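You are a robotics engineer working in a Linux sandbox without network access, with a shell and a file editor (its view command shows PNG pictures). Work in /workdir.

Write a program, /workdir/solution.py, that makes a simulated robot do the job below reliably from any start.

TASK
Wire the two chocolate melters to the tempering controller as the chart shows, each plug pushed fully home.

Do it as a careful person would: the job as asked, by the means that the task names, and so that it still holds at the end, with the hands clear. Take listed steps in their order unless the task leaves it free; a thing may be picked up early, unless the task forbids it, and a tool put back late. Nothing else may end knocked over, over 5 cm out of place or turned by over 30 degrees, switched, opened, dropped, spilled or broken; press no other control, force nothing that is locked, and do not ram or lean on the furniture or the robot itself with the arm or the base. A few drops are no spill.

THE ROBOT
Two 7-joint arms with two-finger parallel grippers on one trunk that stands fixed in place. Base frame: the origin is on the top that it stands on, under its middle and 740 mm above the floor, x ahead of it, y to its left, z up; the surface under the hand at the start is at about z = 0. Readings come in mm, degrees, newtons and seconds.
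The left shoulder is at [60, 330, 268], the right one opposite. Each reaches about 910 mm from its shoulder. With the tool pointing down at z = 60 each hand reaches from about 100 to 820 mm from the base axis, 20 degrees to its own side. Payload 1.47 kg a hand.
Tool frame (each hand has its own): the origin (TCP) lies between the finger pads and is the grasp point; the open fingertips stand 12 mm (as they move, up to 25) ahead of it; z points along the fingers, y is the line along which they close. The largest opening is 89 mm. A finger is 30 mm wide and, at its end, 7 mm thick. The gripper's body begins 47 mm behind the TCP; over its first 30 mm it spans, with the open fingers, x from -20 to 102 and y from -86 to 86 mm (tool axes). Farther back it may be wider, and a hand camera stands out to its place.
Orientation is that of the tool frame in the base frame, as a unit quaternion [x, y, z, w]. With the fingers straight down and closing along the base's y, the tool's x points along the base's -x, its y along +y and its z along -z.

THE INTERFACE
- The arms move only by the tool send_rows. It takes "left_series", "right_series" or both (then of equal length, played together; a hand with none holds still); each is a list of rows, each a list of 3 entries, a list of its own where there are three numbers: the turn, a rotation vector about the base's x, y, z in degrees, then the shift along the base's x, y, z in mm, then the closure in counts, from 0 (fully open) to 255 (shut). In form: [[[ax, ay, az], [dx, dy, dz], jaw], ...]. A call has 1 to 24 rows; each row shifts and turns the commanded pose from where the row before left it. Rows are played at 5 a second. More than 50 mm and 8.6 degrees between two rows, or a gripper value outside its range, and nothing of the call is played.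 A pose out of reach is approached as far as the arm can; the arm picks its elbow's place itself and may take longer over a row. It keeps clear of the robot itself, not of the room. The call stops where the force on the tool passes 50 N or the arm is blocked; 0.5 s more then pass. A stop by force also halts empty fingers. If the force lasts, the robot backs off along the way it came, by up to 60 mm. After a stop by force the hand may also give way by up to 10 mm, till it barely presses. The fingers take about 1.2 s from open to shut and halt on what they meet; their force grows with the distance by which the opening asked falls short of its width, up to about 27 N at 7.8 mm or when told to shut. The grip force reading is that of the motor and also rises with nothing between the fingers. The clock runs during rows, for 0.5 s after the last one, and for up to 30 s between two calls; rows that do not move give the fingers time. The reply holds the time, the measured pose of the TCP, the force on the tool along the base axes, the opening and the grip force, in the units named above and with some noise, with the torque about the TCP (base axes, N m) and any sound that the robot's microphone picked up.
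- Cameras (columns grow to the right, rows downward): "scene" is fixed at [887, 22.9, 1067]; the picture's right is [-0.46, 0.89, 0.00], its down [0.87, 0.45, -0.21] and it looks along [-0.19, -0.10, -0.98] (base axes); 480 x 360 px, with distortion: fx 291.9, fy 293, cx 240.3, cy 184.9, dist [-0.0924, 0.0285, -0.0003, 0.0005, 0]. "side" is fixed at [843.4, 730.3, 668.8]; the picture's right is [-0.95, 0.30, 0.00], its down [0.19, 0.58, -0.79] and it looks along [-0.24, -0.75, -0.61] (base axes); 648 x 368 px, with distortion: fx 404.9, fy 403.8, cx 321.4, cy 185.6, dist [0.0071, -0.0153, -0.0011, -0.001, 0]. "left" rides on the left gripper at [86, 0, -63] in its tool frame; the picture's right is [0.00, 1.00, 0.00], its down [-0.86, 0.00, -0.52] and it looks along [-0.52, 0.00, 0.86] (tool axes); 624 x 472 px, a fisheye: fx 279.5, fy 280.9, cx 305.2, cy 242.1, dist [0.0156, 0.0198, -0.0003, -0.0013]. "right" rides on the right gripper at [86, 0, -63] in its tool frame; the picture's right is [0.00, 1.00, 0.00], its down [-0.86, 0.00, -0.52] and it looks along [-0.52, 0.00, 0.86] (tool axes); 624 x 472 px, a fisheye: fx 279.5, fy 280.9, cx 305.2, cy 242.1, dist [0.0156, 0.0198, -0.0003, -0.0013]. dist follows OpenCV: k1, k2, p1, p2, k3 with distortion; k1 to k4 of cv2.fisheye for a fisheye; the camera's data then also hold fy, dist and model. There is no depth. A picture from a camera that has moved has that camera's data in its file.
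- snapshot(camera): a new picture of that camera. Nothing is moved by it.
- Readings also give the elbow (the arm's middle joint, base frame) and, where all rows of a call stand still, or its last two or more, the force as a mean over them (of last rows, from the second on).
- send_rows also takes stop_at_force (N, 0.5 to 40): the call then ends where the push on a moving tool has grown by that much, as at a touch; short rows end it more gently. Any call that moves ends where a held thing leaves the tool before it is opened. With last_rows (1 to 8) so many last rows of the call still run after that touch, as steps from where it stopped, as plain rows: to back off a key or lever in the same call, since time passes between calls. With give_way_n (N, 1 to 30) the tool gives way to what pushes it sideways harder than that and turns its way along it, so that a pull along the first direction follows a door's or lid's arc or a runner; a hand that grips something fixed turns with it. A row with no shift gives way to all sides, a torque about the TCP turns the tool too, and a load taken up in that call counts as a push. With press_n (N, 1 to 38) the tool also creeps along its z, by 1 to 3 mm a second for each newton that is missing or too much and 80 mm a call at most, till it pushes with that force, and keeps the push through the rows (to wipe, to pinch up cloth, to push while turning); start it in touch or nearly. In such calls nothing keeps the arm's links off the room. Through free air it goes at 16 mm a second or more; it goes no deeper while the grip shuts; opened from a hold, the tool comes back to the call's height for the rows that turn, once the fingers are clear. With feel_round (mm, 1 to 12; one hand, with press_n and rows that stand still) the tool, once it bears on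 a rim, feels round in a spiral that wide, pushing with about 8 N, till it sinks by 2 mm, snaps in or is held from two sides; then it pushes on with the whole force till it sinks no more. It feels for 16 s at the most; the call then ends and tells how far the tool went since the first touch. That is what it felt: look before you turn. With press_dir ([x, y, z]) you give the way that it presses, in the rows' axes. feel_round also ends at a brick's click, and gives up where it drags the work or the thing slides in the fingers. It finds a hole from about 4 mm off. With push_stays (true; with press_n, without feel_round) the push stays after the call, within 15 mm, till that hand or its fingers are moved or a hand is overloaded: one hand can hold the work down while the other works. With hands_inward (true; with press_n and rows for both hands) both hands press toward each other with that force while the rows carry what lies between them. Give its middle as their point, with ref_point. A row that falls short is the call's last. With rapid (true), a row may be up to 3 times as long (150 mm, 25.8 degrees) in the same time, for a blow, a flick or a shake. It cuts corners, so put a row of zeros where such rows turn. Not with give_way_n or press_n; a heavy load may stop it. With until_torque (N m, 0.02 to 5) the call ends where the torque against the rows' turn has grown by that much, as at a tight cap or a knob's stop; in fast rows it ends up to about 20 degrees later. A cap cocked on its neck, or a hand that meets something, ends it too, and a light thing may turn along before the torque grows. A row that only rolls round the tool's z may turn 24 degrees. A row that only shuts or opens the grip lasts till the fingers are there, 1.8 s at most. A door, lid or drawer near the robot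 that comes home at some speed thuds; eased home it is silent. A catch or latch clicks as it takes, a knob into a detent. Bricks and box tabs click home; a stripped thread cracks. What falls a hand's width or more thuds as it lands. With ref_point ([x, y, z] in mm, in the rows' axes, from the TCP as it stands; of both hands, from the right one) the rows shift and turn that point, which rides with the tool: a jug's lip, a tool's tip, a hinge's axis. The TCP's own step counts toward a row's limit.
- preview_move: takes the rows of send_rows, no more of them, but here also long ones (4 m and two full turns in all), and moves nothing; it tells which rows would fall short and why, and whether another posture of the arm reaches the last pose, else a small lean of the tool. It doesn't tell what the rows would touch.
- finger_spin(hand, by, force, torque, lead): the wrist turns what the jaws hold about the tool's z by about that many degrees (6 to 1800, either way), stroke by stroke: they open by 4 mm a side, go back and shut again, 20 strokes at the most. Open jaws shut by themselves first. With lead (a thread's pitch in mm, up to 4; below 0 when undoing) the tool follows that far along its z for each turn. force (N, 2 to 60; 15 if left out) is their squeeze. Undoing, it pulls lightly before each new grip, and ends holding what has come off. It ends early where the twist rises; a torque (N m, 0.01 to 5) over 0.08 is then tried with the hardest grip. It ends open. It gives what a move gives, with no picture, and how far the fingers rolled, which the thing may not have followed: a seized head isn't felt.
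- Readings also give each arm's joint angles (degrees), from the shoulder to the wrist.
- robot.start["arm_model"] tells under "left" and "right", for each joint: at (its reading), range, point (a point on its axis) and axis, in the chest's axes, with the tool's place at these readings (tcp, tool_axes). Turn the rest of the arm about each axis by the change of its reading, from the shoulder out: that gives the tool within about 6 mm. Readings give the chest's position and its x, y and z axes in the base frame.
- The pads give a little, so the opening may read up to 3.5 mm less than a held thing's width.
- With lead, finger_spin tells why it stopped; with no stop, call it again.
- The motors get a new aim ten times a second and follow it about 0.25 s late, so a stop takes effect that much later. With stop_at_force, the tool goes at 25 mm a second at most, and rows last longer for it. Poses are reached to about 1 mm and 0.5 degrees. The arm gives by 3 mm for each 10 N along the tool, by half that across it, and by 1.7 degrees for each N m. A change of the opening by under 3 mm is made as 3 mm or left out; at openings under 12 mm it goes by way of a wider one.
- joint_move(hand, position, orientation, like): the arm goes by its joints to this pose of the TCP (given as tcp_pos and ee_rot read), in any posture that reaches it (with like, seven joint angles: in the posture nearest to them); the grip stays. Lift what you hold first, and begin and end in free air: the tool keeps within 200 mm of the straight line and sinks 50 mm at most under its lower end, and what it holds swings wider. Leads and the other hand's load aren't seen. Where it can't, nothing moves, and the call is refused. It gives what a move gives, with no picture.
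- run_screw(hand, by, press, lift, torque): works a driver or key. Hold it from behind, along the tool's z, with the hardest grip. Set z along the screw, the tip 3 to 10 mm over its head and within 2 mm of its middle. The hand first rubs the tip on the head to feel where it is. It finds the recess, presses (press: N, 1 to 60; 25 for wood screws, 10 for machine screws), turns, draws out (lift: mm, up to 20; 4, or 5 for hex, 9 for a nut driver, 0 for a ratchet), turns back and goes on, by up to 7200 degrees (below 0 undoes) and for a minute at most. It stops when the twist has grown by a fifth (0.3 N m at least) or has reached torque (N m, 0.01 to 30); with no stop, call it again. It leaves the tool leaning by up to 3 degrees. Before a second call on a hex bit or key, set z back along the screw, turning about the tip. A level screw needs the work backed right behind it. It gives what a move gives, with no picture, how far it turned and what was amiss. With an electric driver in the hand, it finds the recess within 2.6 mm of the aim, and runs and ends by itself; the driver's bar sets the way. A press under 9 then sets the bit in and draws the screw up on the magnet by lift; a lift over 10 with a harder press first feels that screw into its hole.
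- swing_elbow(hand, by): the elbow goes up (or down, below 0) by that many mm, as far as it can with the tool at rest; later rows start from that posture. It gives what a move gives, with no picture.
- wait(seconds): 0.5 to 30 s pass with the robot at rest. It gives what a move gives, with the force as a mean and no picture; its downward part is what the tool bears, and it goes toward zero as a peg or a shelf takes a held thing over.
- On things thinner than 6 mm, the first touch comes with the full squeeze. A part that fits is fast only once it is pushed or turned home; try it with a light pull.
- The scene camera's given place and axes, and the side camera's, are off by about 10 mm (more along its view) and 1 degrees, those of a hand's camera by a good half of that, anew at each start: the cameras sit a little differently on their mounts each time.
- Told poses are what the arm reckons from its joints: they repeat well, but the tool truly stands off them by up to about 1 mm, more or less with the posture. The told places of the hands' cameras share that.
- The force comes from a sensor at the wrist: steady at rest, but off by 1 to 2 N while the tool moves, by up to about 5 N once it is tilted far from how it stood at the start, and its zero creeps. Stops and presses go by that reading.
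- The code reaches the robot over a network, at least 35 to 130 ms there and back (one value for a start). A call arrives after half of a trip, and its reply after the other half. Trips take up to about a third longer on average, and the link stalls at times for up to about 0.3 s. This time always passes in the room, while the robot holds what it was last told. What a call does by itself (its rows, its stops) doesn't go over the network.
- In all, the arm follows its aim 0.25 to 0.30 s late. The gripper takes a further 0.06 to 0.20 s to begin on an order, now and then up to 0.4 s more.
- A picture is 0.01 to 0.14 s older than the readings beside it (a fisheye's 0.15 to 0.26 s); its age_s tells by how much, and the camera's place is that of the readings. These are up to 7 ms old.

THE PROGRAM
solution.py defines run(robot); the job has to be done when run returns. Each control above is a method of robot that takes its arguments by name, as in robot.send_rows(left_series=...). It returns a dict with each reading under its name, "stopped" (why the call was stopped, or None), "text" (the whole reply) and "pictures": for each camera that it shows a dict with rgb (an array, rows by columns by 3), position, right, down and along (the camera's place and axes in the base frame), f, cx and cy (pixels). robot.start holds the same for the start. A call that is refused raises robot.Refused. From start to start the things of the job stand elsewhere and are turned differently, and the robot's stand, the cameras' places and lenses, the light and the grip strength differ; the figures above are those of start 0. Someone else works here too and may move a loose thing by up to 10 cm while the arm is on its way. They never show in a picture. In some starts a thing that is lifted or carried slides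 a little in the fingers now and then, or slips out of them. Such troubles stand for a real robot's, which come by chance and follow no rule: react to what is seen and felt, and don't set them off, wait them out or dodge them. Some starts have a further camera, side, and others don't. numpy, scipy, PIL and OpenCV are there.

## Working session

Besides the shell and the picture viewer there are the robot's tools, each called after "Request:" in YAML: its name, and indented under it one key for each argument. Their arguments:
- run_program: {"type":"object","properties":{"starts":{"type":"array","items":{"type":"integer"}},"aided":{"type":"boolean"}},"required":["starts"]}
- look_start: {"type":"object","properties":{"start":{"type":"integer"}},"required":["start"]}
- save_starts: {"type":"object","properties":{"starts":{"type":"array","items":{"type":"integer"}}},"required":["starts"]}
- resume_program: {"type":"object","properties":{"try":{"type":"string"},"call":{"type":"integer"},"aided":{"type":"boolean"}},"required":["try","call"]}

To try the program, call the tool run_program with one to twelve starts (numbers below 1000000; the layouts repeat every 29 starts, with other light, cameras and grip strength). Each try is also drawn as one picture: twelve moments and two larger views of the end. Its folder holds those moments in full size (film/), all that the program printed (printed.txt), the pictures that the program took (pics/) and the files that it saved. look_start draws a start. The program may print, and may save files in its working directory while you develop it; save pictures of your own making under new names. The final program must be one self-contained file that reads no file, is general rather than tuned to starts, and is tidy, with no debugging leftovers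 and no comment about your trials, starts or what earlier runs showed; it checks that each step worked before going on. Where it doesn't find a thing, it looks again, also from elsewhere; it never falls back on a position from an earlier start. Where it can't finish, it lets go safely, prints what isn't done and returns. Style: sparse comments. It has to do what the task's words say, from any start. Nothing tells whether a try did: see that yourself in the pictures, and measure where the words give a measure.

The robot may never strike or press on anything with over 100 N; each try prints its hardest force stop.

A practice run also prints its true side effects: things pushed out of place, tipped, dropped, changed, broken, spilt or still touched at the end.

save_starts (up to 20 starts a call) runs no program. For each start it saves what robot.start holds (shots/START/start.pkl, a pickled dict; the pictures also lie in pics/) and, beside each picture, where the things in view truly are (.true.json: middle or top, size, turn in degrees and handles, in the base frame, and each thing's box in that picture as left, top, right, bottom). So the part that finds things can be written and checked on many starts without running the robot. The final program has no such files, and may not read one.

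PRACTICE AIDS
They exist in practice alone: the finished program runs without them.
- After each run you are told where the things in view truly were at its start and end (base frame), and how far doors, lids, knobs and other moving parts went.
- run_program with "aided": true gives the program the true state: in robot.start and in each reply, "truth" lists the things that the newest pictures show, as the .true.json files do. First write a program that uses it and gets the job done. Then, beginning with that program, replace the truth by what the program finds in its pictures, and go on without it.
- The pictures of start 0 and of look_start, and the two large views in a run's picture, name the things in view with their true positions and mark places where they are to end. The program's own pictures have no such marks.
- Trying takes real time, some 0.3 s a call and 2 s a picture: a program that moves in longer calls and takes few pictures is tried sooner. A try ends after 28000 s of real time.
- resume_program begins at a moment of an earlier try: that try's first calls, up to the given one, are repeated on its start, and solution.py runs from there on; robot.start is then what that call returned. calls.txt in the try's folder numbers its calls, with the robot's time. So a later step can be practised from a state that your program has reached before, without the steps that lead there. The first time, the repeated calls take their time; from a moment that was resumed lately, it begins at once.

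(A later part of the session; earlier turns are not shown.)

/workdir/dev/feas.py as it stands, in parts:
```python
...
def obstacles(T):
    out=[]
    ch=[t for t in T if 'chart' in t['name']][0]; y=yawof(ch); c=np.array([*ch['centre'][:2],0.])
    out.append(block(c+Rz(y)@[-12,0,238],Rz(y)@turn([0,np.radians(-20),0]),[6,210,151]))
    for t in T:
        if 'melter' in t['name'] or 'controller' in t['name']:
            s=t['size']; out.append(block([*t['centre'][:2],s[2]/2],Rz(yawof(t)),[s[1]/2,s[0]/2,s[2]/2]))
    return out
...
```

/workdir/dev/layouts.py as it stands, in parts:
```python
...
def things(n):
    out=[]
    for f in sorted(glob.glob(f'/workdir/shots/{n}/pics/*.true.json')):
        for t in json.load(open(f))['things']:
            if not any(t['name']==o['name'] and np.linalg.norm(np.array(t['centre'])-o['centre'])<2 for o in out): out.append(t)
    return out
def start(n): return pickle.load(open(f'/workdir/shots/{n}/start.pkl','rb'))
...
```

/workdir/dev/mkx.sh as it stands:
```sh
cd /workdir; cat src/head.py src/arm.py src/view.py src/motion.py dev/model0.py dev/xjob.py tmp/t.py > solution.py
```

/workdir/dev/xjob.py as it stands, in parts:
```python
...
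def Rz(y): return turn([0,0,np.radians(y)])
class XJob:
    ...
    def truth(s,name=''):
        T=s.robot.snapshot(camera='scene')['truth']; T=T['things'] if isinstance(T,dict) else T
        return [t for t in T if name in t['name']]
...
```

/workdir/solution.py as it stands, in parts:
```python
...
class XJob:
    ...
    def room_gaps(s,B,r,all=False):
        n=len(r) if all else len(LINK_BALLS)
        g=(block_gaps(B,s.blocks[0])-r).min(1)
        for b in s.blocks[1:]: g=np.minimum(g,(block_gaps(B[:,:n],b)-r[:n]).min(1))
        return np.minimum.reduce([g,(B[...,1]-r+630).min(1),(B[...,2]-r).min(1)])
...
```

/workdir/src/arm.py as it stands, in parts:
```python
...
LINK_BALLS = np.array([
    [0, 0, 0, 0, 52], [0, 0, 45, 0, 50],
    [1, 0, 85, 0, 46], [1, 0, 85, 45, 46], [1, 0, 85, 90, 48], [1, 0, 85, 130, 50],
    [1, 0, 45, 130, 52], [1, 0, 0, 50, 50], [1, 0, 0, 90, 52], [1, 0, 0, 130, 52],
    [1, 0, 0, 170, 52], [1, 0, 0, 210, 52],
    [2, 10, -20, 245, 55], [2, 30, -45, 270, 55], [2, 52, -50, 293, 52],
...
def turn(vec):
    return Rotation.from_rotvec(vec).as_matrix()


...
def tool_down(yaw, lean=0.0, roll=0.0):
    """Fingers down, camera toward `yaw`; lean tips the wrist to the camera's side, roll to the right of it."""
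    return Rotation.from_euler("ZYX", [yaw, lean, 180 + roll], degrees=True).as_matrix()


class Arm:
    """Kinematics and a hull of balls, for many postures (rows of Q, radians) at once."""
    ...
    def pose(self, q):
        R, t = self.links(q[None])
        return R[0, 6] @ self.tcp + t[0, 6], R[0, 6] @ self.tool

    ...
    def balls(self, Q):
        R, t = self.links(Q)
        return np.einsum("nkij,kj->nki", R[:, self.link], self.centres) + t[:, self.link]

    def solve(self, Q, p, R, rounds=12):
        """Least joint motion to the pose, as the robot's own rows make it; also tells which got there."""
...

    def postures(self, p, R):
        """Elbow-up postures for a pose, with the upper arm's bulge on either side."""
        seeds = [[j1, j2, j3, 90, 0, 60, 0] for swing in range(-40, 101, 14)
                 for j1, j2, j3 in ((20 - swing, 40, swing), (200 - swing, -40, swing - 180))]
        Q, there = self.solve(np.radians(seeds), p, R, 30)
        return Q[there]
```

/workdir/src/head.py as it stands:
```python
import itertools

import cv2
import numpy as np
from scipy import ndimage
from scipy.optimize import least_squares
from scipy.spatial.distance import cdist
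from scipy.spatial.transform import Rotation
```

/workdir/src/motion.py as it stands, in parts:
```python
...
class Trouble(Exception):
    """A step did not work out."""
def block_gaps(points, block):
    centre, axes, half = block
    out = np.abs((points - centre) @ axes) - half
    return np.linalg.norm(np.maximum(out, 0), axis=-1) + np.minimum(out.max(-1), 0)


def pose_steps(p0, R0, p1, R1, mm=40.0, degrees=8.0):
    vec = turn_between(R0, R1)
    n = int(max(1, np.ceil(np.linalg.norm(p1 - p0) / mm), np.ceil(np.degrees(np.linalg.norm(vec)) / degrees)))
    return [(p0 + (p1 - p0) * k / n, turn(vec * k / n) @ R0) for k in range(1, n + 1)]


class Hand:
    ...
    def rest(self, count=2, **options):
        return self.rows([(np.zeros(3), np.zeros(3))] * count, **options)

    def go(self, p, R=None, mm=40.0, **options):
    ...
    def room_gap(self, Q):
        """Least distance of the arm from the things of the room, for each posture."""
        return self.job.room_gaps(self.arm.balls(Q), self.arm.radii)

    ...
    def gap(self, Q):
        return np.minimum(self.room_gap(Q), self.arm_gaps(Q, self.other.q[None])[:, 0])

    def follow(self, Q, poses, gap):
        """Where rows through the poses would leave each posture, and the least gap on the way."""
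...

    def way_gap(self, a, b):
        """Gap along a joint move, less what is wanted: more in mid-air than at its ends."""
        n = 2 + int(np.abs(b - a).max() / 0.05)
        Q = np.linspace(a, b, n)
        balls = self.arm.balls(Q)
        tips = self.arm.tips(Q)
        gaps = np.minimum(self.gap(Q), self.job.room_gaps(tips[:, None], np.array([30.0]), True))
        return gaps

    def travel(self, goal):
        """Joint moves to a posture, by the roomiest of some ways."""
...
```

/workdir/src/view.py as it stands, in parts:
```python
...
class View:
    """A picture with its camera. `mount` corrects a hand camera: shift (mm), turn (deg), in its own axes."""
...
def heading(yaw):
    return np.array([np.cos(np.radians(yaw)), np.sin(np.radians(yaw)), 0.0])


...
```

View /workdir/runs/009_start0/film.png

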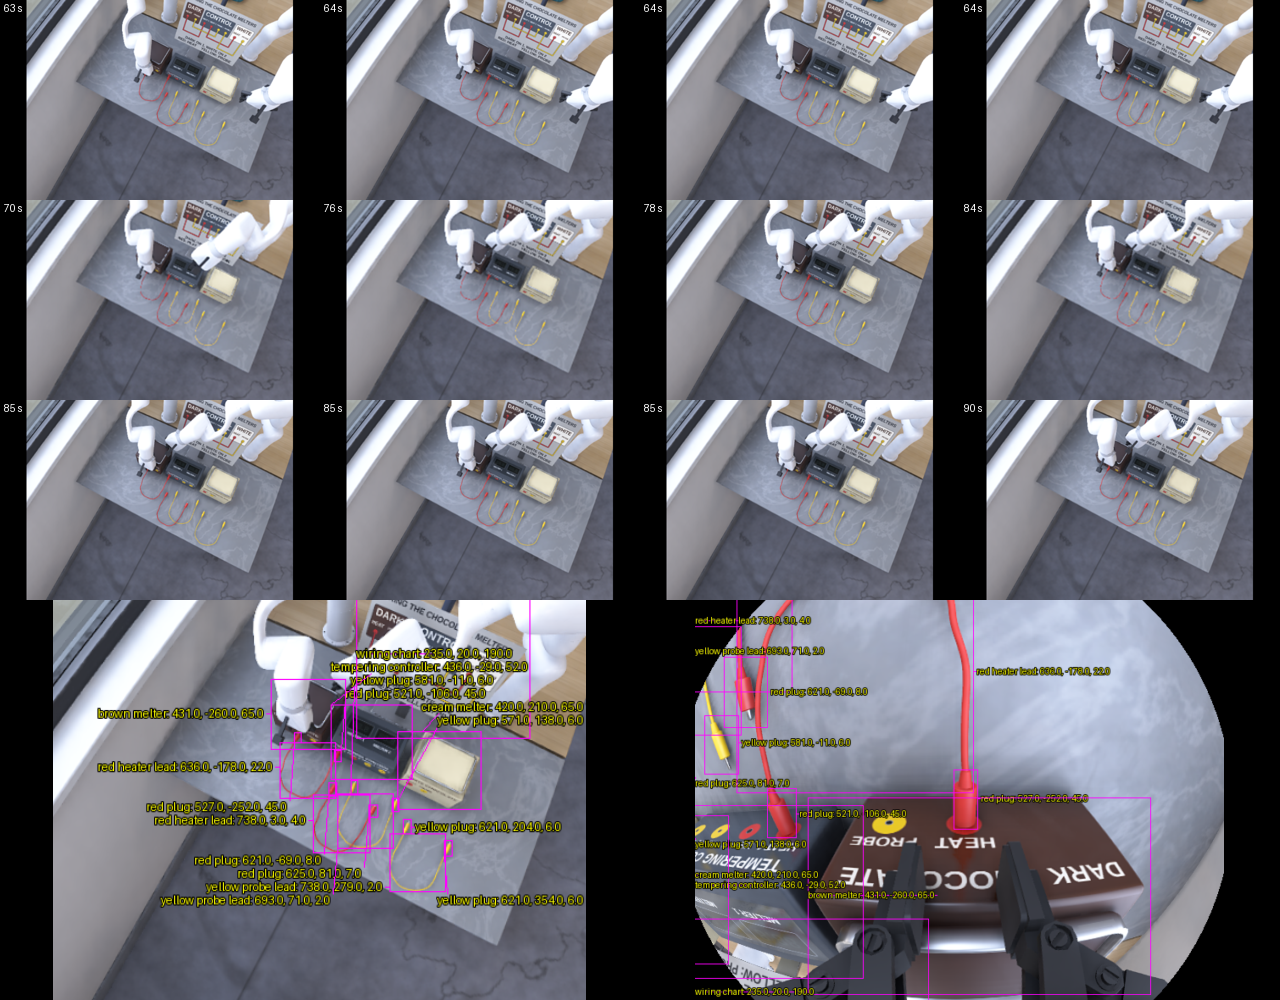

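```bash
cd /workdir && cat > tmp/t.py <<'E'
def run(robot):
    j=XJob(robot); h,g=j.L,j.R; h.jaw=255
    m=j.truth('controller')[0]; y=m['yaw']-90; c=np.array([*m['centre'][:2],0.]); print(m)
    best=(-99,)
    for u in (-40,0,40):
        for roll in (0,15,30):
            for flip in (0,180):
                R=Rz(y)@turn([np.radians(roll*g.arm.inward),0,0])@tool_down(flip); p=c+Rz(y)@[-45,u,103]-R[:,2]*25
                Q=g.arm.postures(p+[0,0,60],R)
                if not len(Q): continue
                Q2,least=g.follow(Q,[(p+[0,0,60],R),(p,R)],g.gap); i=least.argmax()
                print(u,roll,flip,least[i].round(),np.degrees(Q[i]).round())
                if least[i]>best[0]+3: best=(least[i],p,R,Q[i])
    _,p,R,q=best
    g.go(g.pos+[30,0,100])
    g.jaw=255; g.rest(1); g.travel(q)
    g.go(p+[0,0,12],R); g.rest(2)
    g.go(p-[0,0,12],R,mm=4,stop_at_force=5); print('expected',p)
    g.rest(8,press_n=25,press_dir=[0,0,-1],push_stays=True)
    robot.snapshot(camera='side')
    n=heading(y); h.rest(2); p0=h.pos; R0=h.rot
    for off in ([0,3.5,-2],[0,-3,3],[0,0,-6]):
        h.go(p0+off,R0); h.rest(2)
        h.go(h.pos-n*20,mm=3,stop_at_force=3)
        h.rest(3,press_n=6,press_dir=list(-n),feel_round=7)
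        print(j.state['text'][-600:].split('chest axes')[-1])
        h.rest(2); print(j.truth('controller'),[t for t in j.truth('yellow plug') if t['centre'][2]>20])
        if 'snap' in j.state['text']: break
        h.go(h.pos+n*20,mm=5)
E
sh dev/mkx.sh
```

```text
(no output)
```

Request:
resume_program:
  try: "005_start0"
  call: 105
  aided: true

```text
start 0: the program ran to its end; ended at 163 s after 41 calls; force stops 0; side effects: melt controller is still touched; probe1 lead a is still touched; picture: runs/010_start0/film.png
truly, at the start (base frame, mm): red heater lead middle [738.0, 3.0, 4.0]; red plug middle [621.0, -69.0, 8.0], turned 89.0 degrees; red plug middle [625.0, 81.0, 7.0], turned 88.0 degrees; yellow probe lead middle [738.0, 279.0, 2.0]; yellow plug middle [621.0, 204.0, 6.0], turned 90.0 degrees; yellow plug middle [621.0, 354.0, 6.0], turned 90.0 degrees; red heater lead middle [696.0, -301.0, 3.0]; red plug middle [582.0, -377.0, 8.0], turned 91.0 degrees; red plug middle [580.0, -227.0, 8.0], turned 91.0 degrees; yellow probe lead middle [693.0, 71.0, 2.0]; yellow plug middle [581.0, -11.0, 6.0], turned 94.0 degrees; yellow plug middle [571.0, 138.0, 6.0], turned 94.0 degrees; wiring chart middle [235.0, 20.0, 190.0], turned 90.0 degrees; brown melter middle [434.0, -258.0, 65.0], turned 88.0 degrees; tempering controller middle [436.0, -29.0, 52.0], turned 91.0 degrees; cream melter middle [420.0, 210.0, 65.0], turned 90.0 degrees
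truly, at the end (base frame, mm): red heater lead middle [738.0, 3.0, 4.0]; red plug middle [621.0, -69.0, 8.0], turned 89.0 degrees; red plug middle [625.0, 81.0, 7.0], turned 88.0 degrees; yellow probe lead middle [669.0, 166.0, 13.0]; yellow plug middle [542.0, 50.0, 45.0], turned 91.0 degrees; yellow plug middle [620.0, 352.0, 6.0], turned 39.0 degrees; red heater lead middle [638.0, -174.0, 22.0]; red plug middle [531.0, -247.0, 46.0], turned 88.0 degrees; red plug middle [521.0, -106.0, 45.0], turned 91.0 degrees; yellow probe lead middle [693.0, 71.0, 2.0]; yellow plug middle [581.0, -11.0, 6.0], turned 94.0 degrees; yellow plug middle [571.0, 138.0, 6.0], turned 94.0 degrees; tempering controller middle [436.0, -29.0, 52.0], turned 91.0 degrees; brown melter middle [432.0, -257.0, 65.0], turned 89.0 degrees; wiring chart middle [235.0, 20.0, 190.0], turned 90.0 degrees; cream melter middle [420.0, 210.0, 65.0], turned 90.0 degrees
ded pose is now the measured one
: [[1.0, 0.0, 0.0004], [0.0, 1.0, -0.0001], [-0.0004, 0.0001, 1.0]]
stopped in row 3 (left hand): it sank and bears again, or is held from two sides; the commanded pose is now the measured one
  send_rows left 150.2 [527.6, 49.9, 66.0] [ 0.  -0.7  0.8] F [0.6, 0.2, -0.4] T [-0.02, -0.06, 0.0] w 12.5  
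[{'name': 'tempering controller', 'centre': [436.0, -29.0, 52.0], 'size': [220.0, 140.0, 103.0], 'yaw': 91.0, 'tilt': 0, 'foot_top_z': [0.0, 103.0]}] [{'name': 'yellow plug', 'centre': [522.0, 50.0, 45.0], 'size': [12.0, 12.0, 52.0], 'yaw': 91.0, 'tilt': 89, 'foot_top_z': [39.0, 52.0]}]
  send_rows left 151.9 [547.2, 50.3, 65.4] [ 0.  -0.7  0.9] F [-0.3, 0.0, -0.3] T [0.0, -0.04, 0.0] w 12.5  
  send_rows left 152.6 [540.9, 51.6, 60.8] [-0.1  0.   0.9] F [-0.1, 0.1, 0.1] T [-0.01, 0.01, 0.0] w 12.5  
  send_rows left 153.6 [540.8, 51.4, 60.8] [-0.1  0.   0.9] F [0.0, 0.1, 0.3] T [-0.03, 0.01, 0.0] w 12.5  
  send_rows left 155.0 [535.8, 51.6, 60.9] [-0.1  0.   0.9] F [1.1, 0.2, -0.5] T [-0.03, -0.03, 0.0] w 12.5 stopped in row 4 (left hand): the force on the tool changed by as much as was asked; the commanded pose now lies on the row's line, as far along as the tool got stopped in row 4 (left hand): the force on the tool changed by as much as was asked; the commanded pose now lies on the row's line, as far along as the tool got
  send_rows left 160.3 [527.2, 50.0, 65.6] [-0.1 -0.2  1.1] F [1.2, -0.5, -0.5] T [-0.03, -0.02, 0.02] w 12.5 stopped in row 3 (left hand): it sank and bears again, or is held from two sides; the commanded pose is now the measured one the left tool went since the first touch: [-8.4, -1.7, 4.3] stopped in row 3 (left hand): it sank and bears again, or is held from two sides; the commanded pose is now the measured one
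: [[1.0, 0.0, 0.0004], [0.0, 1.0, -0.0001], [-0.0004, 0.0001, 1.0]]
stopped in row 3 (left hand): it sank and bears again, or is held from two sides; the commanded pose is now the measured one
  send_rows left 161.2 [527.2, 50.0, 65.6] [-0.1 -0.2  1.1] F [0.1, 0.2, 0.2] T [-0.02, 0.02, 0.0] w 12.5  
[{'name': 'tempering controller', 'centre': [436.0, -29.0, 52.0], 'size': [220.0, 140.0, 103.0], 'yaw': 91.0, 'tilt': 0, 'foot_top_z': [0.0, 103.0]}] [{'name': 'yellow plug', 'centre': [522.0, 50.0, 45.0], 'size': [12.0, 12.0, 52.0], 'yaw': 91.0, 'tilt': 90, 'foot_top_z': [39.0, 51.0]}]
  send_rows left 162.9 [547.7, 50.5, 65.7] [-0.1 -0.1  1.1] F [-0.2, 0.0, -0.2] T [-0.01, -0.01, 0.0] w 12.5
```

```bash
cd /workdir && cut -c1-420 runs/010_start0/printed.txt | sed -n 18,70p
```

```text
40 30 0 29.0 [ 175.    9. -139.  138.   49.   41.    0.]
40 30 180 20.0 [ 104.  -18.  -65.  141.   16.   29. -156.]
  send_rows right 107.1 [589.8, -329.9, 430.4] [-0.1  0.2  0.2] F [0.2, -0.1, 0.1] T [0.01, 0.02, 0.0] w 88.5  
  send_rows right 109.0 [589.8, -329.9, 430.2] [-0.1  0.2  0.2] F [0.2, -0.1, 0.1] T [0.01, 0.02, 0.0] w 0.0  
travel right 3 40 40
  joint_move right 110.4 [509.5, -218.7, 445.9] [ 6.4  2.5 14.4] F [0.6, 0.0, 0.5] T [-0.02, 0.08, 0.01] w 0.0  
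   want [122. -26. -86.  75. -19. 105.  17.] got [122. -25. -86.  75. -19. 105.  16.] 110.4
  joint_move right 111.8 [393.8, -126.5, 447.3] [ 6.  6. 28.] F [0.4, 0.0, 0.5] T [0.0, 0.05, 0.01] w 0.0  
   want [106. -24. -59.  89. -12. 105.  19.] got [102. -21. -57.  89.  -9. 104.  16.] 111.8
  joint_move right 113.4 [398.9, -96.8, 449.6] [-1.4 -7.1 18.8] F [0.0, 0.1, -0.1] T [-0.02, -0.01, 0.0] w 0.0  
   want [ 60. -15. -18.  96. -10.  92.  23.] got [ 57. -14. -16.  96.  -9.  92.  22.] 113.4
  joint_move right 115.0 [445.2, -79.0, 354.9] [-7.1 -6.8 11.3] F [0.1, -0.2, -0.3] T [0.02, 0.01, 0.0] w 0.0  
   want [ 14.  -6.  22. 103.  -8.  80.  27.] got [ 15.  -6.  22. 103.  -7.  80.  26.] 115.0
  joint_move right 116.7 [483.2, -94.7, 259.7] [-2.2 -1.8  3.1] F [-0.1, -0.3, 0.0] T [0.05, -0.02, 0.0] w 0.0  
   want [-31.   3.  63. 110.  -5.  68.  30.] got [-32.   3.  64. 110.  -6.  68.  30.] 116.7
  joint_move right 118.3 [510.5, -117.8, 257.8] [11.9 -4.  -7.1] F [0.5, -0.4, 0.0] T [0.04, 0.06, 0.02] w 0.0  
   want [-77.  12. 103. 117.  -3.  56.  34.] got [-76.  13. 102. 117.  -5.  56.  35.] 118.3
  joint_move right 119.7 [391.5, -76.2, 187.2] [14.9  0.1  0.7] F [0.5, -0.2, 0.4] T [0.02, 0.07, 0.02] w 0.0  
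   want [-98.  19. 132. 140.  -2.  44.  34.] got [-102.   18.  135.  140.    0.   44.   33.] 119.7
  send_rows right 120.7 [392.5, -76.5, 139.2] [14.9  0.2  1.1] F [0.1, 0.4, -0.1] T [-0.04, 0.01, 0.01] w 0.0  
  send_rows right 121.7 [392.3, -76.4, 139.4] [14.9  0.2  1.1] F [0.1, 0.2, -0.3] T [-0.01, 0.01, 0.01] w 0.0  
  send_rows right 123.3 [392.7, -75.7, 127.8] [14.9  0.2  1.1] F [-0.1, -0.6, 1.3] T [0.01, 0.03, 0.01] w 0.0 stopped in row 5 (right hand): the force on the tool changed by as much as was asked; the commanded pose now lies on the row's line, as far along as the tool got stopped in row 5 (right hand): the force on the tool changed by as much as was asked; the commanded pose now lies on the row's line, as far along as
expected [391.8 -76.2 127.1]
  send_rows right 125.5 [392.9, -75.7, 127.8] [15.1  0.2  1.3] F [-9.3, -7.8, 25.9] T [-0.2, 0.63, 0.21] w 0.0  
  send_rows left 126.5 [540.4, 51.1, 66.4] [0.  0.1 0.9] F [-0.1, 0.2, 0.0] T [-0.04, -0.01, 0.0] w 12.5  
  send_rows left 127.4 [540.1, 54.7, 64.2] [0.  0.1 0.9] F [0.0, 0.3, 0.2] T [-0.05, 0.0, 0.0] w 12.5  
  send_rows left 128.4 [540.2, 54.6, 64.3] [0.  0.1 0.9] F [-0.1, 0.2, 0.1] T [-0.03, -0.02, 0.0] w 12.5  
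  send_rows left 129.7 [535.9, 55.4, 64.7] [0.  0.1 0.9] F [0.2, -0.1, -0.3] T [0.03, -0.04, -0.01] w 12.5 stopped in row 4 (left hand): the force on the tool changed by as much as was asked; the commanded pose now lies on the row's line, as far along as the tool got stopped in row 4 (left hand): the force on the tool changed by as much as was asked; the commanded pose now lies on the row's line, as far along as the 
  send_rows left 137.0 [527.5, 50.0, 66.0] [ 0.  -1.   1.1] F [0.7, 0.4, -0.3] T [-0.04, -0.07, -0.01] w 12.5 stopped in row 3 (left hand): it sank and bears again, or is held from two sides; the commanded pose is now the measured one the left tool went since the first touch: [-8.2, -5.2, 1.4] stopped in row 3 (left hand): it sank and bears again, or is held from two sides; the commanded pose is now the measured one
: [[1.0, 0.0, 0.0003], [0.0, 1.0, 0.0], [-0.0003, 0.0, 1.0]]
stopped in row 3 (left hand): it sank and bears again, or is held from two sides; the commanded pose is now the measured one
  send_rows left 138.1 [527.5, 50.0, 66.0] [ 0.  -1.   1.1] F [-0.3, 0.5, 0.3] T [-0.04, 0.0, -0.01] w 12.5  
[{'name': 'tempering controller', 'centre': [436.0, -29.0, 52.0], 'size': [220.0, 140.0, 103.0], 'yaw': 91.0, 'tilt': 0, 'foot_top_z': [0.0, 103.0]}] [{'name': 'yellow plug', 'centre': [522.0, 50.0, 45.0], 'size': [12.0, 12.0, 52.0], 'yaw': 91.0, 'tilt': 89, 'foot_top_z': [39.0, 52.0]}]
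  send_rows left 139.8 [547.0, 50.0, 66.2] [ 0.  -1.   1.1] F [-0.5, 0.0, -0.3] T [0.0, -0.06, 0.0] w 12.5  
  send_rows left 140.6 [541.2, 48.6, 70.1] [0.  0.1 1.1] F [-0.3, 0.2, -0.3] T [-0.02, -0.04, -0.01] w 12.5  
  send_rows left 141.6 [541.3, 48.7, 69.9] [0.  0.1 1.1] F [-0.3, 0.2, -0.4] T [-0.03, -0.04, 0.0] w 12.5  
  send_rows left 142.9 [536.0, 48.5, 69.9] [0.  0.1 1.1] F [0.5, 0.2, -0.4] T [-0.04, -0.06, 0.0] w 12.5 stopped in row 4 (left hand): the force on the tool changed by as much as was asked; the commanded pose now lies on the row's line, as far along as the tool got stopped in row 4 (left hand): the force on the tool changed by as much as was asked; the commanded pose now lies on the row's line, as far along as the to
  send_rows left 149.2 [527.6, 49.9, 66.0] [ 0.  -0.7  0.8] F [0.0, 1.5, 1.4] T [-0.02, 0.02, -0.04] w 12.5 stopped in row 3 (left hand): it sank and bears again, or is held from two sides; the commanded pose is now the measured one the left tool went since the first touch: [-8.4, 1.1, -4.1] stopped in row 3 (left hand): it sank and bears again, or is held from two sides; the commanded pose is now the measured one
: [[1.0, 0.0, 0.0004], [0.0, 1.0, -0.0001], [-0.0004, 0.0001, 1.0]]
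stopped in row 3 (left hand): it sank and bears again, or is held from two sides; the commanded pose is now the measured one
  send_rows left 150.2 [527.6, 49.9, 66.0] [ 0.  -0.7  0.8] F [0.6, 0.2, -0.4] T [-0.02, -0.06, 0.0] w 12.5  
[{'name': 'tempering controller', 'centre': [436.0, -29.0, 52.0], 'size': [220.0, 140.0, 103.0], 'yaw': 91.0, 'tilt': 0, 'foot_top_z': [0.0, 103.0]}] [{'name': 'yellow plug', 'centre': [522.0, 50.0, 45.0], 'size': [12.0, 12.0, 52.0], 'yaw': 91.0, 'tilt': 89, 'foot_top_z': [39.0, 52.0]}]
  send_rows left 151.9 [547.2, 50.3, 65.4] [ 0.  -0.7  0.9] F [-0.3, 0.0, -0.3] T [0.0, -0.04, 0.0] w 12.5  
  send_rows left 152.6 [540.9, 51.6, 60.8] [-0.1  0.   0.9] F [-0.1, 0.1, 0.1] T [-0.01, 0.01, 0.0] w 12.5  
  send_rows left 153.6 [540.8, 51.4, 60.8] [-0.1  0.   0.9] F [0.0, 0.1, 0.3] T [-0.03, 0.01, 0.0] w 12.5  
  send_rows left 155.0 [535.8, 51.6, 60.9] [-0.1  0.   0.9] F [1.1, 0.2, -0.5] T [-0.03, -0.03, 0.0] w 12.5 stopped in row 4 (left hand): the force on the tool changed by as much as was asked; the commanded pose now lies on the row's line, as far along as the tool got stopped in row 4 (left hand): the force on the tool changed by as much as was asked; the commanded pose now lies on the row's line, as far along as the
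  send_rows left 160.3 [527.2, 50.0, 65.6] [-0.1 -0.2  1.1] F [1.2, -0.5, -0.5] T [-0.03, -0.02, 0.02] w 12.5 stopped in row 3 (left hand): it sank and bears again, or is held from two sides; the commanded pose is now the measured one the left tool went since the first touch: [-8.4, -1.7, 4.3] stopped in row 3 (left hand): it sank and bears again, or is held from two sides; the commanded pose is now the measured one
: [[1.0, 0.0, 0.0004], [0.0, 1.0, -0.0001], [-0.0004, 0.0001, 1.0]]
stopped in row 3 (left hand): it sank and bears again, or is held from two sides; the commanded pose is now the measured one
  send_rows left 161.2 [527.2, 50.0, 65.6] [-0.1 -0.2  1.1] F [0.1, 0.2, 0.2] T [-0.02, 0.02, 0.0] w 12.5  
[{'name': 'tempering controller', 'centre': [436.0, -29.0, 52.0], 'size': [220.0, 140.0, 103.0], 'yaw': 91.0, 'tilt': 0, 'foot_top_z': [0.0, 103.0]}] [{'name': 'yellow plug', 'centre': [522.0, 50.0, 45.0], 'size': [12.0, 12.0, 52.0], 'yaw': 91.0, 'tilt': 90, 'foot_top_z': [39.0, 51.0]}]
  send_rows left 162.9 [547.7, 50.5, 65.7] [-0.1 -0.1  1.1] F [-0.2, 0.0, -0.2] T [-0.01, -0.01, 0.0] w 12.5  
```

```bash
cd /workdir && cat > tmp/c.py <<'E'
import sys; sys.path.insert(0,'/workdir/dev')
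exec(''.join(open(f'/workdir/src/{n}.py').read() for n in('head','arm','view','motion')))
import layouts as L, feas as F
np.set_printoptions(precision=0,suppress=True,linewidth=200)
PRIOR=[(np.array([245,0,190.]),np.eye(3),np.array([90,400,190.])),(np.array([75,0,190.]),np.eye(3),np.array([90,160,190.]))]
s=L.start(0); a=Arm(s,'right')
def pg(Q): 
    B=a.balls(Q); return np.minimum.reduce([(block_gaps(B,b)-a.radii).min(1) for b in PRIOR]+[(B[...,1]-a.radii+620).min(1)])
for p,yaw,lean in(((470,-240,420),-20,35),((470,-240,380),-20,35),((500,-240,380),-20,30),((470,-300,380),-30,35),((450,-200,400),-20,40),((520,-260,350),-25,25),((540,-260,330),-25,20),((560,-330,330),0,0),((640,-330,250),0,0),((640,-150,250),0,0)):
    R=tool_down(yaw,lean); Q=a.postures(np.array(p,float),R); g=pg(Q); o=np.argsort(-g)[:3]
    print(p,yaw,lean,'cam',p+R@[86,0,-63],[(g[i].round(),np.degrees(Q[i]).round().astype(int).tolist()) for i in o])
for n in range(29):
    s=L.start(n); O=F.obstacles(L.things(n)); out=[]
    for h in('left','right'):
        a=Arm(s,h); Q=np.radians([s[h+'_joint angles']]); p,R=a.pose(Q[0]); g=[]
        g0=F.gap(a.balls(Q),a.radii,O[:1]).min()
        for pp,RR in pose_steps(p,R,np.array([p[0]+40,p[1],470]),R):
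            Q,ok=a.solve(Q,pp,RR); g.append(F.gap(a.balls(Q),a.radii,O[:1]).min())
        out.append('%4d %4d %4d prior %4d'%(g0,min(g),g[-1],pg(Q)[0] if h=='right' else min((block_gaps(a.balls(Q),b)-a.radii).min() for b in PRIOR)))
    print(n,*out,sep=' | ')
E
python3 tmp/c.py
```

```text
(470, -240, 420) -20 35 cam [ 570. -276.  422.] [(np.float64(-4.0), [6, 22, -5, 58, 19, 132, 30]), (np.float64(-5.0), [175, -22, -168, 58, 14, 131, 34]), (np.float64(-5.0), [175, -22, -168, 58, 14, 131, 34])]
(470, -240, 380) -20 35 cam [ 570. -276.  382.] [(np.float64(4.0), [7, 18, -5, 70, 17, 124, 27]), (np.float64(4.0), [18, 19, -21, 70, 20, 125, 24]), (np.float64(4.0), [175, -18, -169, 70, 14, 123, 31])]
(500, -240, 380) -20 30 cam [ 600. -276.  392.] [(np.float64(-3.0), [7, 21, -5, 64, 15, 122, 27]), (np.float64(-3.0), [18, 22, -21, 64, 19, 123, 24]), (np.float64(-4.0), [175, -22, -167, 64, 10, 121, 31])]
(470, -300, 380) -30 35 cam [ 562. -353.  382.] [(np.float64(11.0), [156, -16, -156, 74, 12, 121, 34]), (np.float64(11.0), [144, -18, -141, 74, 9, 120, 37]), (np.float64(11.0), [167, -15, -171, 74, 15, 122, 31])]
(450, -200, 400) -20 40 cam [ 550. -236.  393.] [(np.float64(2.0), [20, 20, -19, 66, 25, 131, 30]), (np.float64(2.0), [9, 19, -3, 67, 22, 129, 34]), (np.float64(1.0), [30, 22, -33, 66, 29, 133, 27])]
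(520, -260, 350) -25 25 cam [ 615. -304.  371.] [(np.float64(4.0), [7, 18, -6, 73, 13, 111, 28]), (np.float64(4.0), [175, -18, -171, 73, 10, 111, 31]), (np.float64(4.0), [175, -18, -171, 73, 10, 111, 31])]
(540, -260, 330) -25 20 cam [ 633. -303.  360.] [(np.float64(5.0), [8, 17, -7, 77, 11, 104, 28]), (np.float64(5.0), [20, 18, -22, 76, 15, 105, 25]), (np.float64(5.0), [175, -18, -170, 77, 7, 103, 31])]
(560, -330, 330) 0 0 cam [ 646. -330.  393.] [(np.float64(35.0), [7, 4, -7, 95, 0, 81, 0]), (np.float64(35.0), [175, -4, -175, 95, 0, 81, 0]), (np.float64(35.0), [175, -4, -175, 95, 0, 81, 0])]
(640, -330, 250) 0 0 cam [ 726. -330.  313.] [(np.float64(-3.0), [5, 21, -6, 86, 2, 73, -1]), (np.float64(-3.0), [175, -21, -174, 86, -2, 73, 1]), (np.float64(-3.0), [175, -21, -174, 86, -2, 73, 1])]
(640, -150, 250) 0 0 cam [ 726. -150.  313.] [(np.float64(-8.0), [45, 32, -39, 76, 20, 78, 6]), (np.float64(-8.0), [37, 30, -28, 77, 14, 77, 9]), (np.float64(-10.0), [29, 28, -16, 77, 7, 76, 13])]
0 |   94  110  110 prior   42 |   59   82  143 prior   42
1 |   73   96  105 prior   43 |  111  132  156 prior   43
2 |   60   83  163 prior   43 |   28   56   98 prior   43
3 |   36   61  160 prior   40 |   53   73   93 prior   43
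4 |   86   66   66 prior   43 |  107  134  185 prior   43
5 |   79  101  112 prior   43 |   82  113  138 prior   43
6 |   91  111  140 prior   42 |   79  109  125 prior   42
7 |   82  113  147 prior   43 |  102  105  105 prior   43
8 |   25   44  159 prior   43 |   35   62  159 prior   43
9 |   96   92   92 prior   43 |   81  103  167 prior   42
10 |   74  106  113 prior   42 |   79  110  146 prior   42
11 |   75   83   83 prior   42 |   72  103  165 prior   43
12 |   81  110  171 prior   43 |   98   90   90 prior   43
13 |   95  115  147 prior   43 |  103  100  100 prior   43
14 |  121  140  149 prior   43 |   49   73  125 prior   43
15 |   69  101  107 prior   42 |  102  131  151 prior   42
16 |   84  106  172 prior   42 |   67   75   75 prior   43
17 |   19   49  144 prior   42 |   18   49  141 prior   42
18 |   67   75   75 prior   43 |  112  136  187 prior   43
19 |  106  134  160 prior   42 |  100   87   87 prior   42
20 |   71   69   69 prior    0 |   51   82  143 prior   42
21 |   51   76  142 prior   43 |   69   63   63 prior  -88
22 |  112  112  112 prior   42 |   90  112  122 prior   43
23 |   67   86   86 prior   43 |  104  121  187 prior   43
24 |   65   84  185 prior   42 |   60   48   48 prior   43
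25 |  103  104  104 prior   41 |   57   77  142 prior   43
26 |  103  132  164 prior   43 |   70   80   80 prior   43
27 |   70  103  132 prior   42 |   95  121  121 prior   42
28 |  109  129  139 prior   41 |   60   94  120 prior   42
```

```bash
cd /workdir && python3 - <<'E'
s=open('src/motion.py').read()
i=s.index('    def way_gap')
s=s[:i]+'''    def way_margin(self, way):
        """Worst lack of room along joint moves; more room is wanted the farther from their ends."""
        Q = np.vstack([np.linspace(a, b, 2 + int(np.abs(b - a).max() / 0.06)) for a, b in zip(way, way[1:])])
        tips = self.arm.tips(Q)[:, None]
        gaps = np.minimum(self.gap(Q), self.job.room.gaps(tips, np.array([30.0]), 1))
        run = np.r_[0, np.cumsum(np.abs(np.diff(Q[:, :6], axis=0)).max(1))]
        wanted = np.minimum(np.minimum(gaps[0] + 30 * run, gaps[-1] + 30 * (run[-1] - run)), 45)
        return (gaps - wanted).min()

    def find_way(self, goal):
        start, rng = self.q, np.random.default_rng(0)
        way = [start, goal]
        best = self.way_margin(way)
        for attempt in range(600):
            if best > -5:
                break
            spread = (0.15 + attempt / 800) * np.array([1, 0.6, 1, 0.6, 0.6, 0.6, 0.3])
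            if attempt % 3 == 2 and len(way) > 2:
                vias = way[1:-1] + rng.normal(0, 0.3, (len(way) - 2, 7)) * spread
            else:
                shares = rng.random((1, 1)) if attempt % 3 else np.array([[0.1], [0.9]])
                vias = start + (goal - start) * shares + rng.normal(0, 1, (len(shares), 7)) * spread
            trial = [start, *np.clip(vias, self.arm.low + 0.1, self.arm.high - 0.1), goal]
            margin = self.way_margin(trial)
            if margin > best:
                best, way = margin, trial
        print("   way", self.side, len(way), attempt, round(best))
        return way if best > -25 else None

    def travel(self, goal):
        """Joint moves to a posture, short enough to stay on the way that was checked."""
        way = self.find_way(goal)
        if way is None:
            raise Trouble("no free way for the %s arm" % self.side)
        for a, b in zip(way, way[1:]):
            for q in np.linspace(a, b, 2 + int(np.abs(b - a).max() / 0.9))[1:]:
                p, R = self.arm.pose(q)
                reply = self.job.call("joint_move", hand=self.side, position=p.tolist(), like=np.degrees(q).tolist(),
                                      orientation=Rotation.from_matrix(R).as_quat().tolist())
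                if reply["stopped"]:
                    raise Trouble("the %s arm was stopped: %s" % (self.side, reply["stopped"]))

    def merit(self, Q, gaps):
        """Room counts up to a point; beyond it, a short way and joints off their limits."""
        limit = np.minimum(Q - self.arm.low, self.arm.high - Q).min(1)
        return np.minimum(gaps, 45) - 3 * np.abs(Q - self.q)[:, :6].max(1) - 80 * np.maximum(0.25 - limit, 0)

    def reach(self, p, R):
        Q = self.arm.postures(np.asarray(p, float), R, self.q)
        gaps = self.gap(Q) if len(Q) else np.array([-np.inf])
        if gaps.max() < 8:
            raise Trouble("the %s arm has no room at %s" % (self.side, np.round(p)))
        self.travel(Q[self.merit(Q, gaps).argmax()])

    def look(self):
        self.job.call("wait", seconds=0.5)
        return View(self.job.robot.snapshot(camera=self.side)["pictures"][self.side], self.mount)
'''
s=s.replace('''self.job.room_gaps(self.arm.balls(Q), self.arm.radii)''','''self.job.room.gaps(self.arm.balls(Q), self.arm.radii, len(LINK_BALLS))''')
open('src/motion.py','w').write(s)
s=open('src/arm.py').read()
i=s.index('    def postures')
s=s[:i]+'''    def postures(self, p, R, near):
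        """Elbow-up postures for a pose, with the upper arm's bulge on either side."""
        seeds = [[j1, j2, j3, 90, 0, 60, 0] for swing in range(-40, 101, 14)
                 for j1, j2, j3 in ((20 - swing, 40, swing), (200 - swing, -40, swing - 180))]
        Q, there = self.solve(np.vstack([np.radians(seeds), near]), p, R, 30)
        return Q[there & (Q[:, 0] > -1.1)]
'''
open('src/arm.py','w').write(s)
E
cat > tmp/t.py <<'E'
import pickle
np.set_printoptions(precision=1,suppress=True,linewidth=200)
def Rz(y): return turn([0,0,np.radians(y)])
class Room:
    def __init__(s):
        s.chart=[(np.array([250,0,190.]),np.eye(3),np.array([85,380,190.])),(np.array([75,0,190.]),np.eye(3),np.array([90,160,190.]))]
        s.boxes=[(np.array([470,0,65.]),np.eye(3),np.array([130,480,65.]))]; s.mid=0
    def gaps(s,B,r,n):
        g=[(block_gaps(B,b)-r).min(1) for b in s.chart]+[(block_gaps(B[:,:n],b)-r[:n]).min(1) for b in s.boxes]
        return np.minimum.reduce(g+[(B[...,1]-r+620-s.mid).min(1),(B[...,2]-r).min(1)])
class J:
    def __init__(s,robot):
        s.robot=robot; s.state=robot.start; s.room=Room()
        s.L,s.R=Hand(s,'left'),Hand(s,'right'); s.L.other=s.R; s.R.other=s.L
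    def call(s,name,**k):
        s.state=r=getattr(s.robot,name)(**k)
        if r['stopped'] or 'leant' in r['text']: print('!!',r['text'][-300:])
        return r
def run(robot):
    j=J(robot); T=[]; log=[]
    def add(r):
        t=r['truth']; t=t['things'] if isinstance(t,dict) else t
        for k in t:
            T[:]=[o for o in T if not(o['name']==k['name'] and np.linalg.norm(np.array(o['centre'])-k['centre'])<(12 if 'plug' in k['name'] or 'lead' in k['name'] else 200))]+[k]
    def look(h,tag):
        j.call('wait',seconds=0.5); r=robot.snapshot(camera=h.side); add(r)
        p=dict(r['pictures'][h.side]); p['rgb']=cv2.imencode('.png',p['rgb'])[1]
        log.append(dict(tag=tag,side=h.side,pic=p,truth=r['truth'],pos=h.pos,rot=h.rot))
    add(robot.start)
    for h in (j.L,j.R): h.go(np.array([h.pos[0]+40,h.pos[1],470]))
    for h in (j.L,j.R):
        s=-h.arm.inward; h.reach([440,s*260,375],tool_down(s*25,35)); look(h,'chart')
    ch=[t for t in T if 'chart' in t['name']][0]; y=ch['yaw']%180-90; c=np.array([*ch['centre'][:2],0.])
    j.room.chart=[(c+Rz(y)@[-12,0,238],Rz(y)@turn([0,np.radians(-20),0]),np.array([6,210,151]))]
    for h in (j.L,j.R):
        s=-h.arm.inward; h.reach([640,s*270,250],tool_down(0)); look(h,'survey')
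    j.room.boxes=[]
    for t in T:
        if 'melter' in t['name'] or 'controller' in t['name']:
            z=t['size']; j.room.boxes.append((np.array([*t['centre'][:2],z[2]/2]),Rz(t['yaw']%180-90),np.array([z[1]/2,z[0]/2,z[2]/2])))
    c=[t for t in T if 'controller' in t['name']][0]['centre']; cy=c[1]; fx=c[0]+70; j.room.mid=cy
    for h in (j.L,j.R):
        s=-h.arm.inward; g=h.other
        g.reach([540,cy*.5-s*380,330],tool_down(0))
        for dx,dy,z,yaw,lean,tag in((130,130,230,0,0,'cal'),(90,210,150,45,0,'cal'),(90,80,150,-45,0,'cal'),(70,130,100,0,15,'cal')):
            try: h.reach([fx+dx,cy+s*dy,z],tool_down(s*yaw,lean)); look(h,tag)
            except Trouble as e: print(e)
        ps=[t for t in T if 'plug' in t['name'] and s*(t['centre'][1]-cy)>0][:3]
        for t in ps:
            yaw=t['yaw']%180-90
            try: h.reach(np.array([*t['centre'][:2],110])+heading(yaw)*8,tool_down(yaw)); look(h,'hover')
            except Trouble as e: print(e)
    pickle.dump(dict(log=log,T=T),open('log.pkl','wb'))
E
cat src/head.py src/arm.py src/view.py src/motion.py tmp/t.py > solution.py
```

```text
(no output)
```

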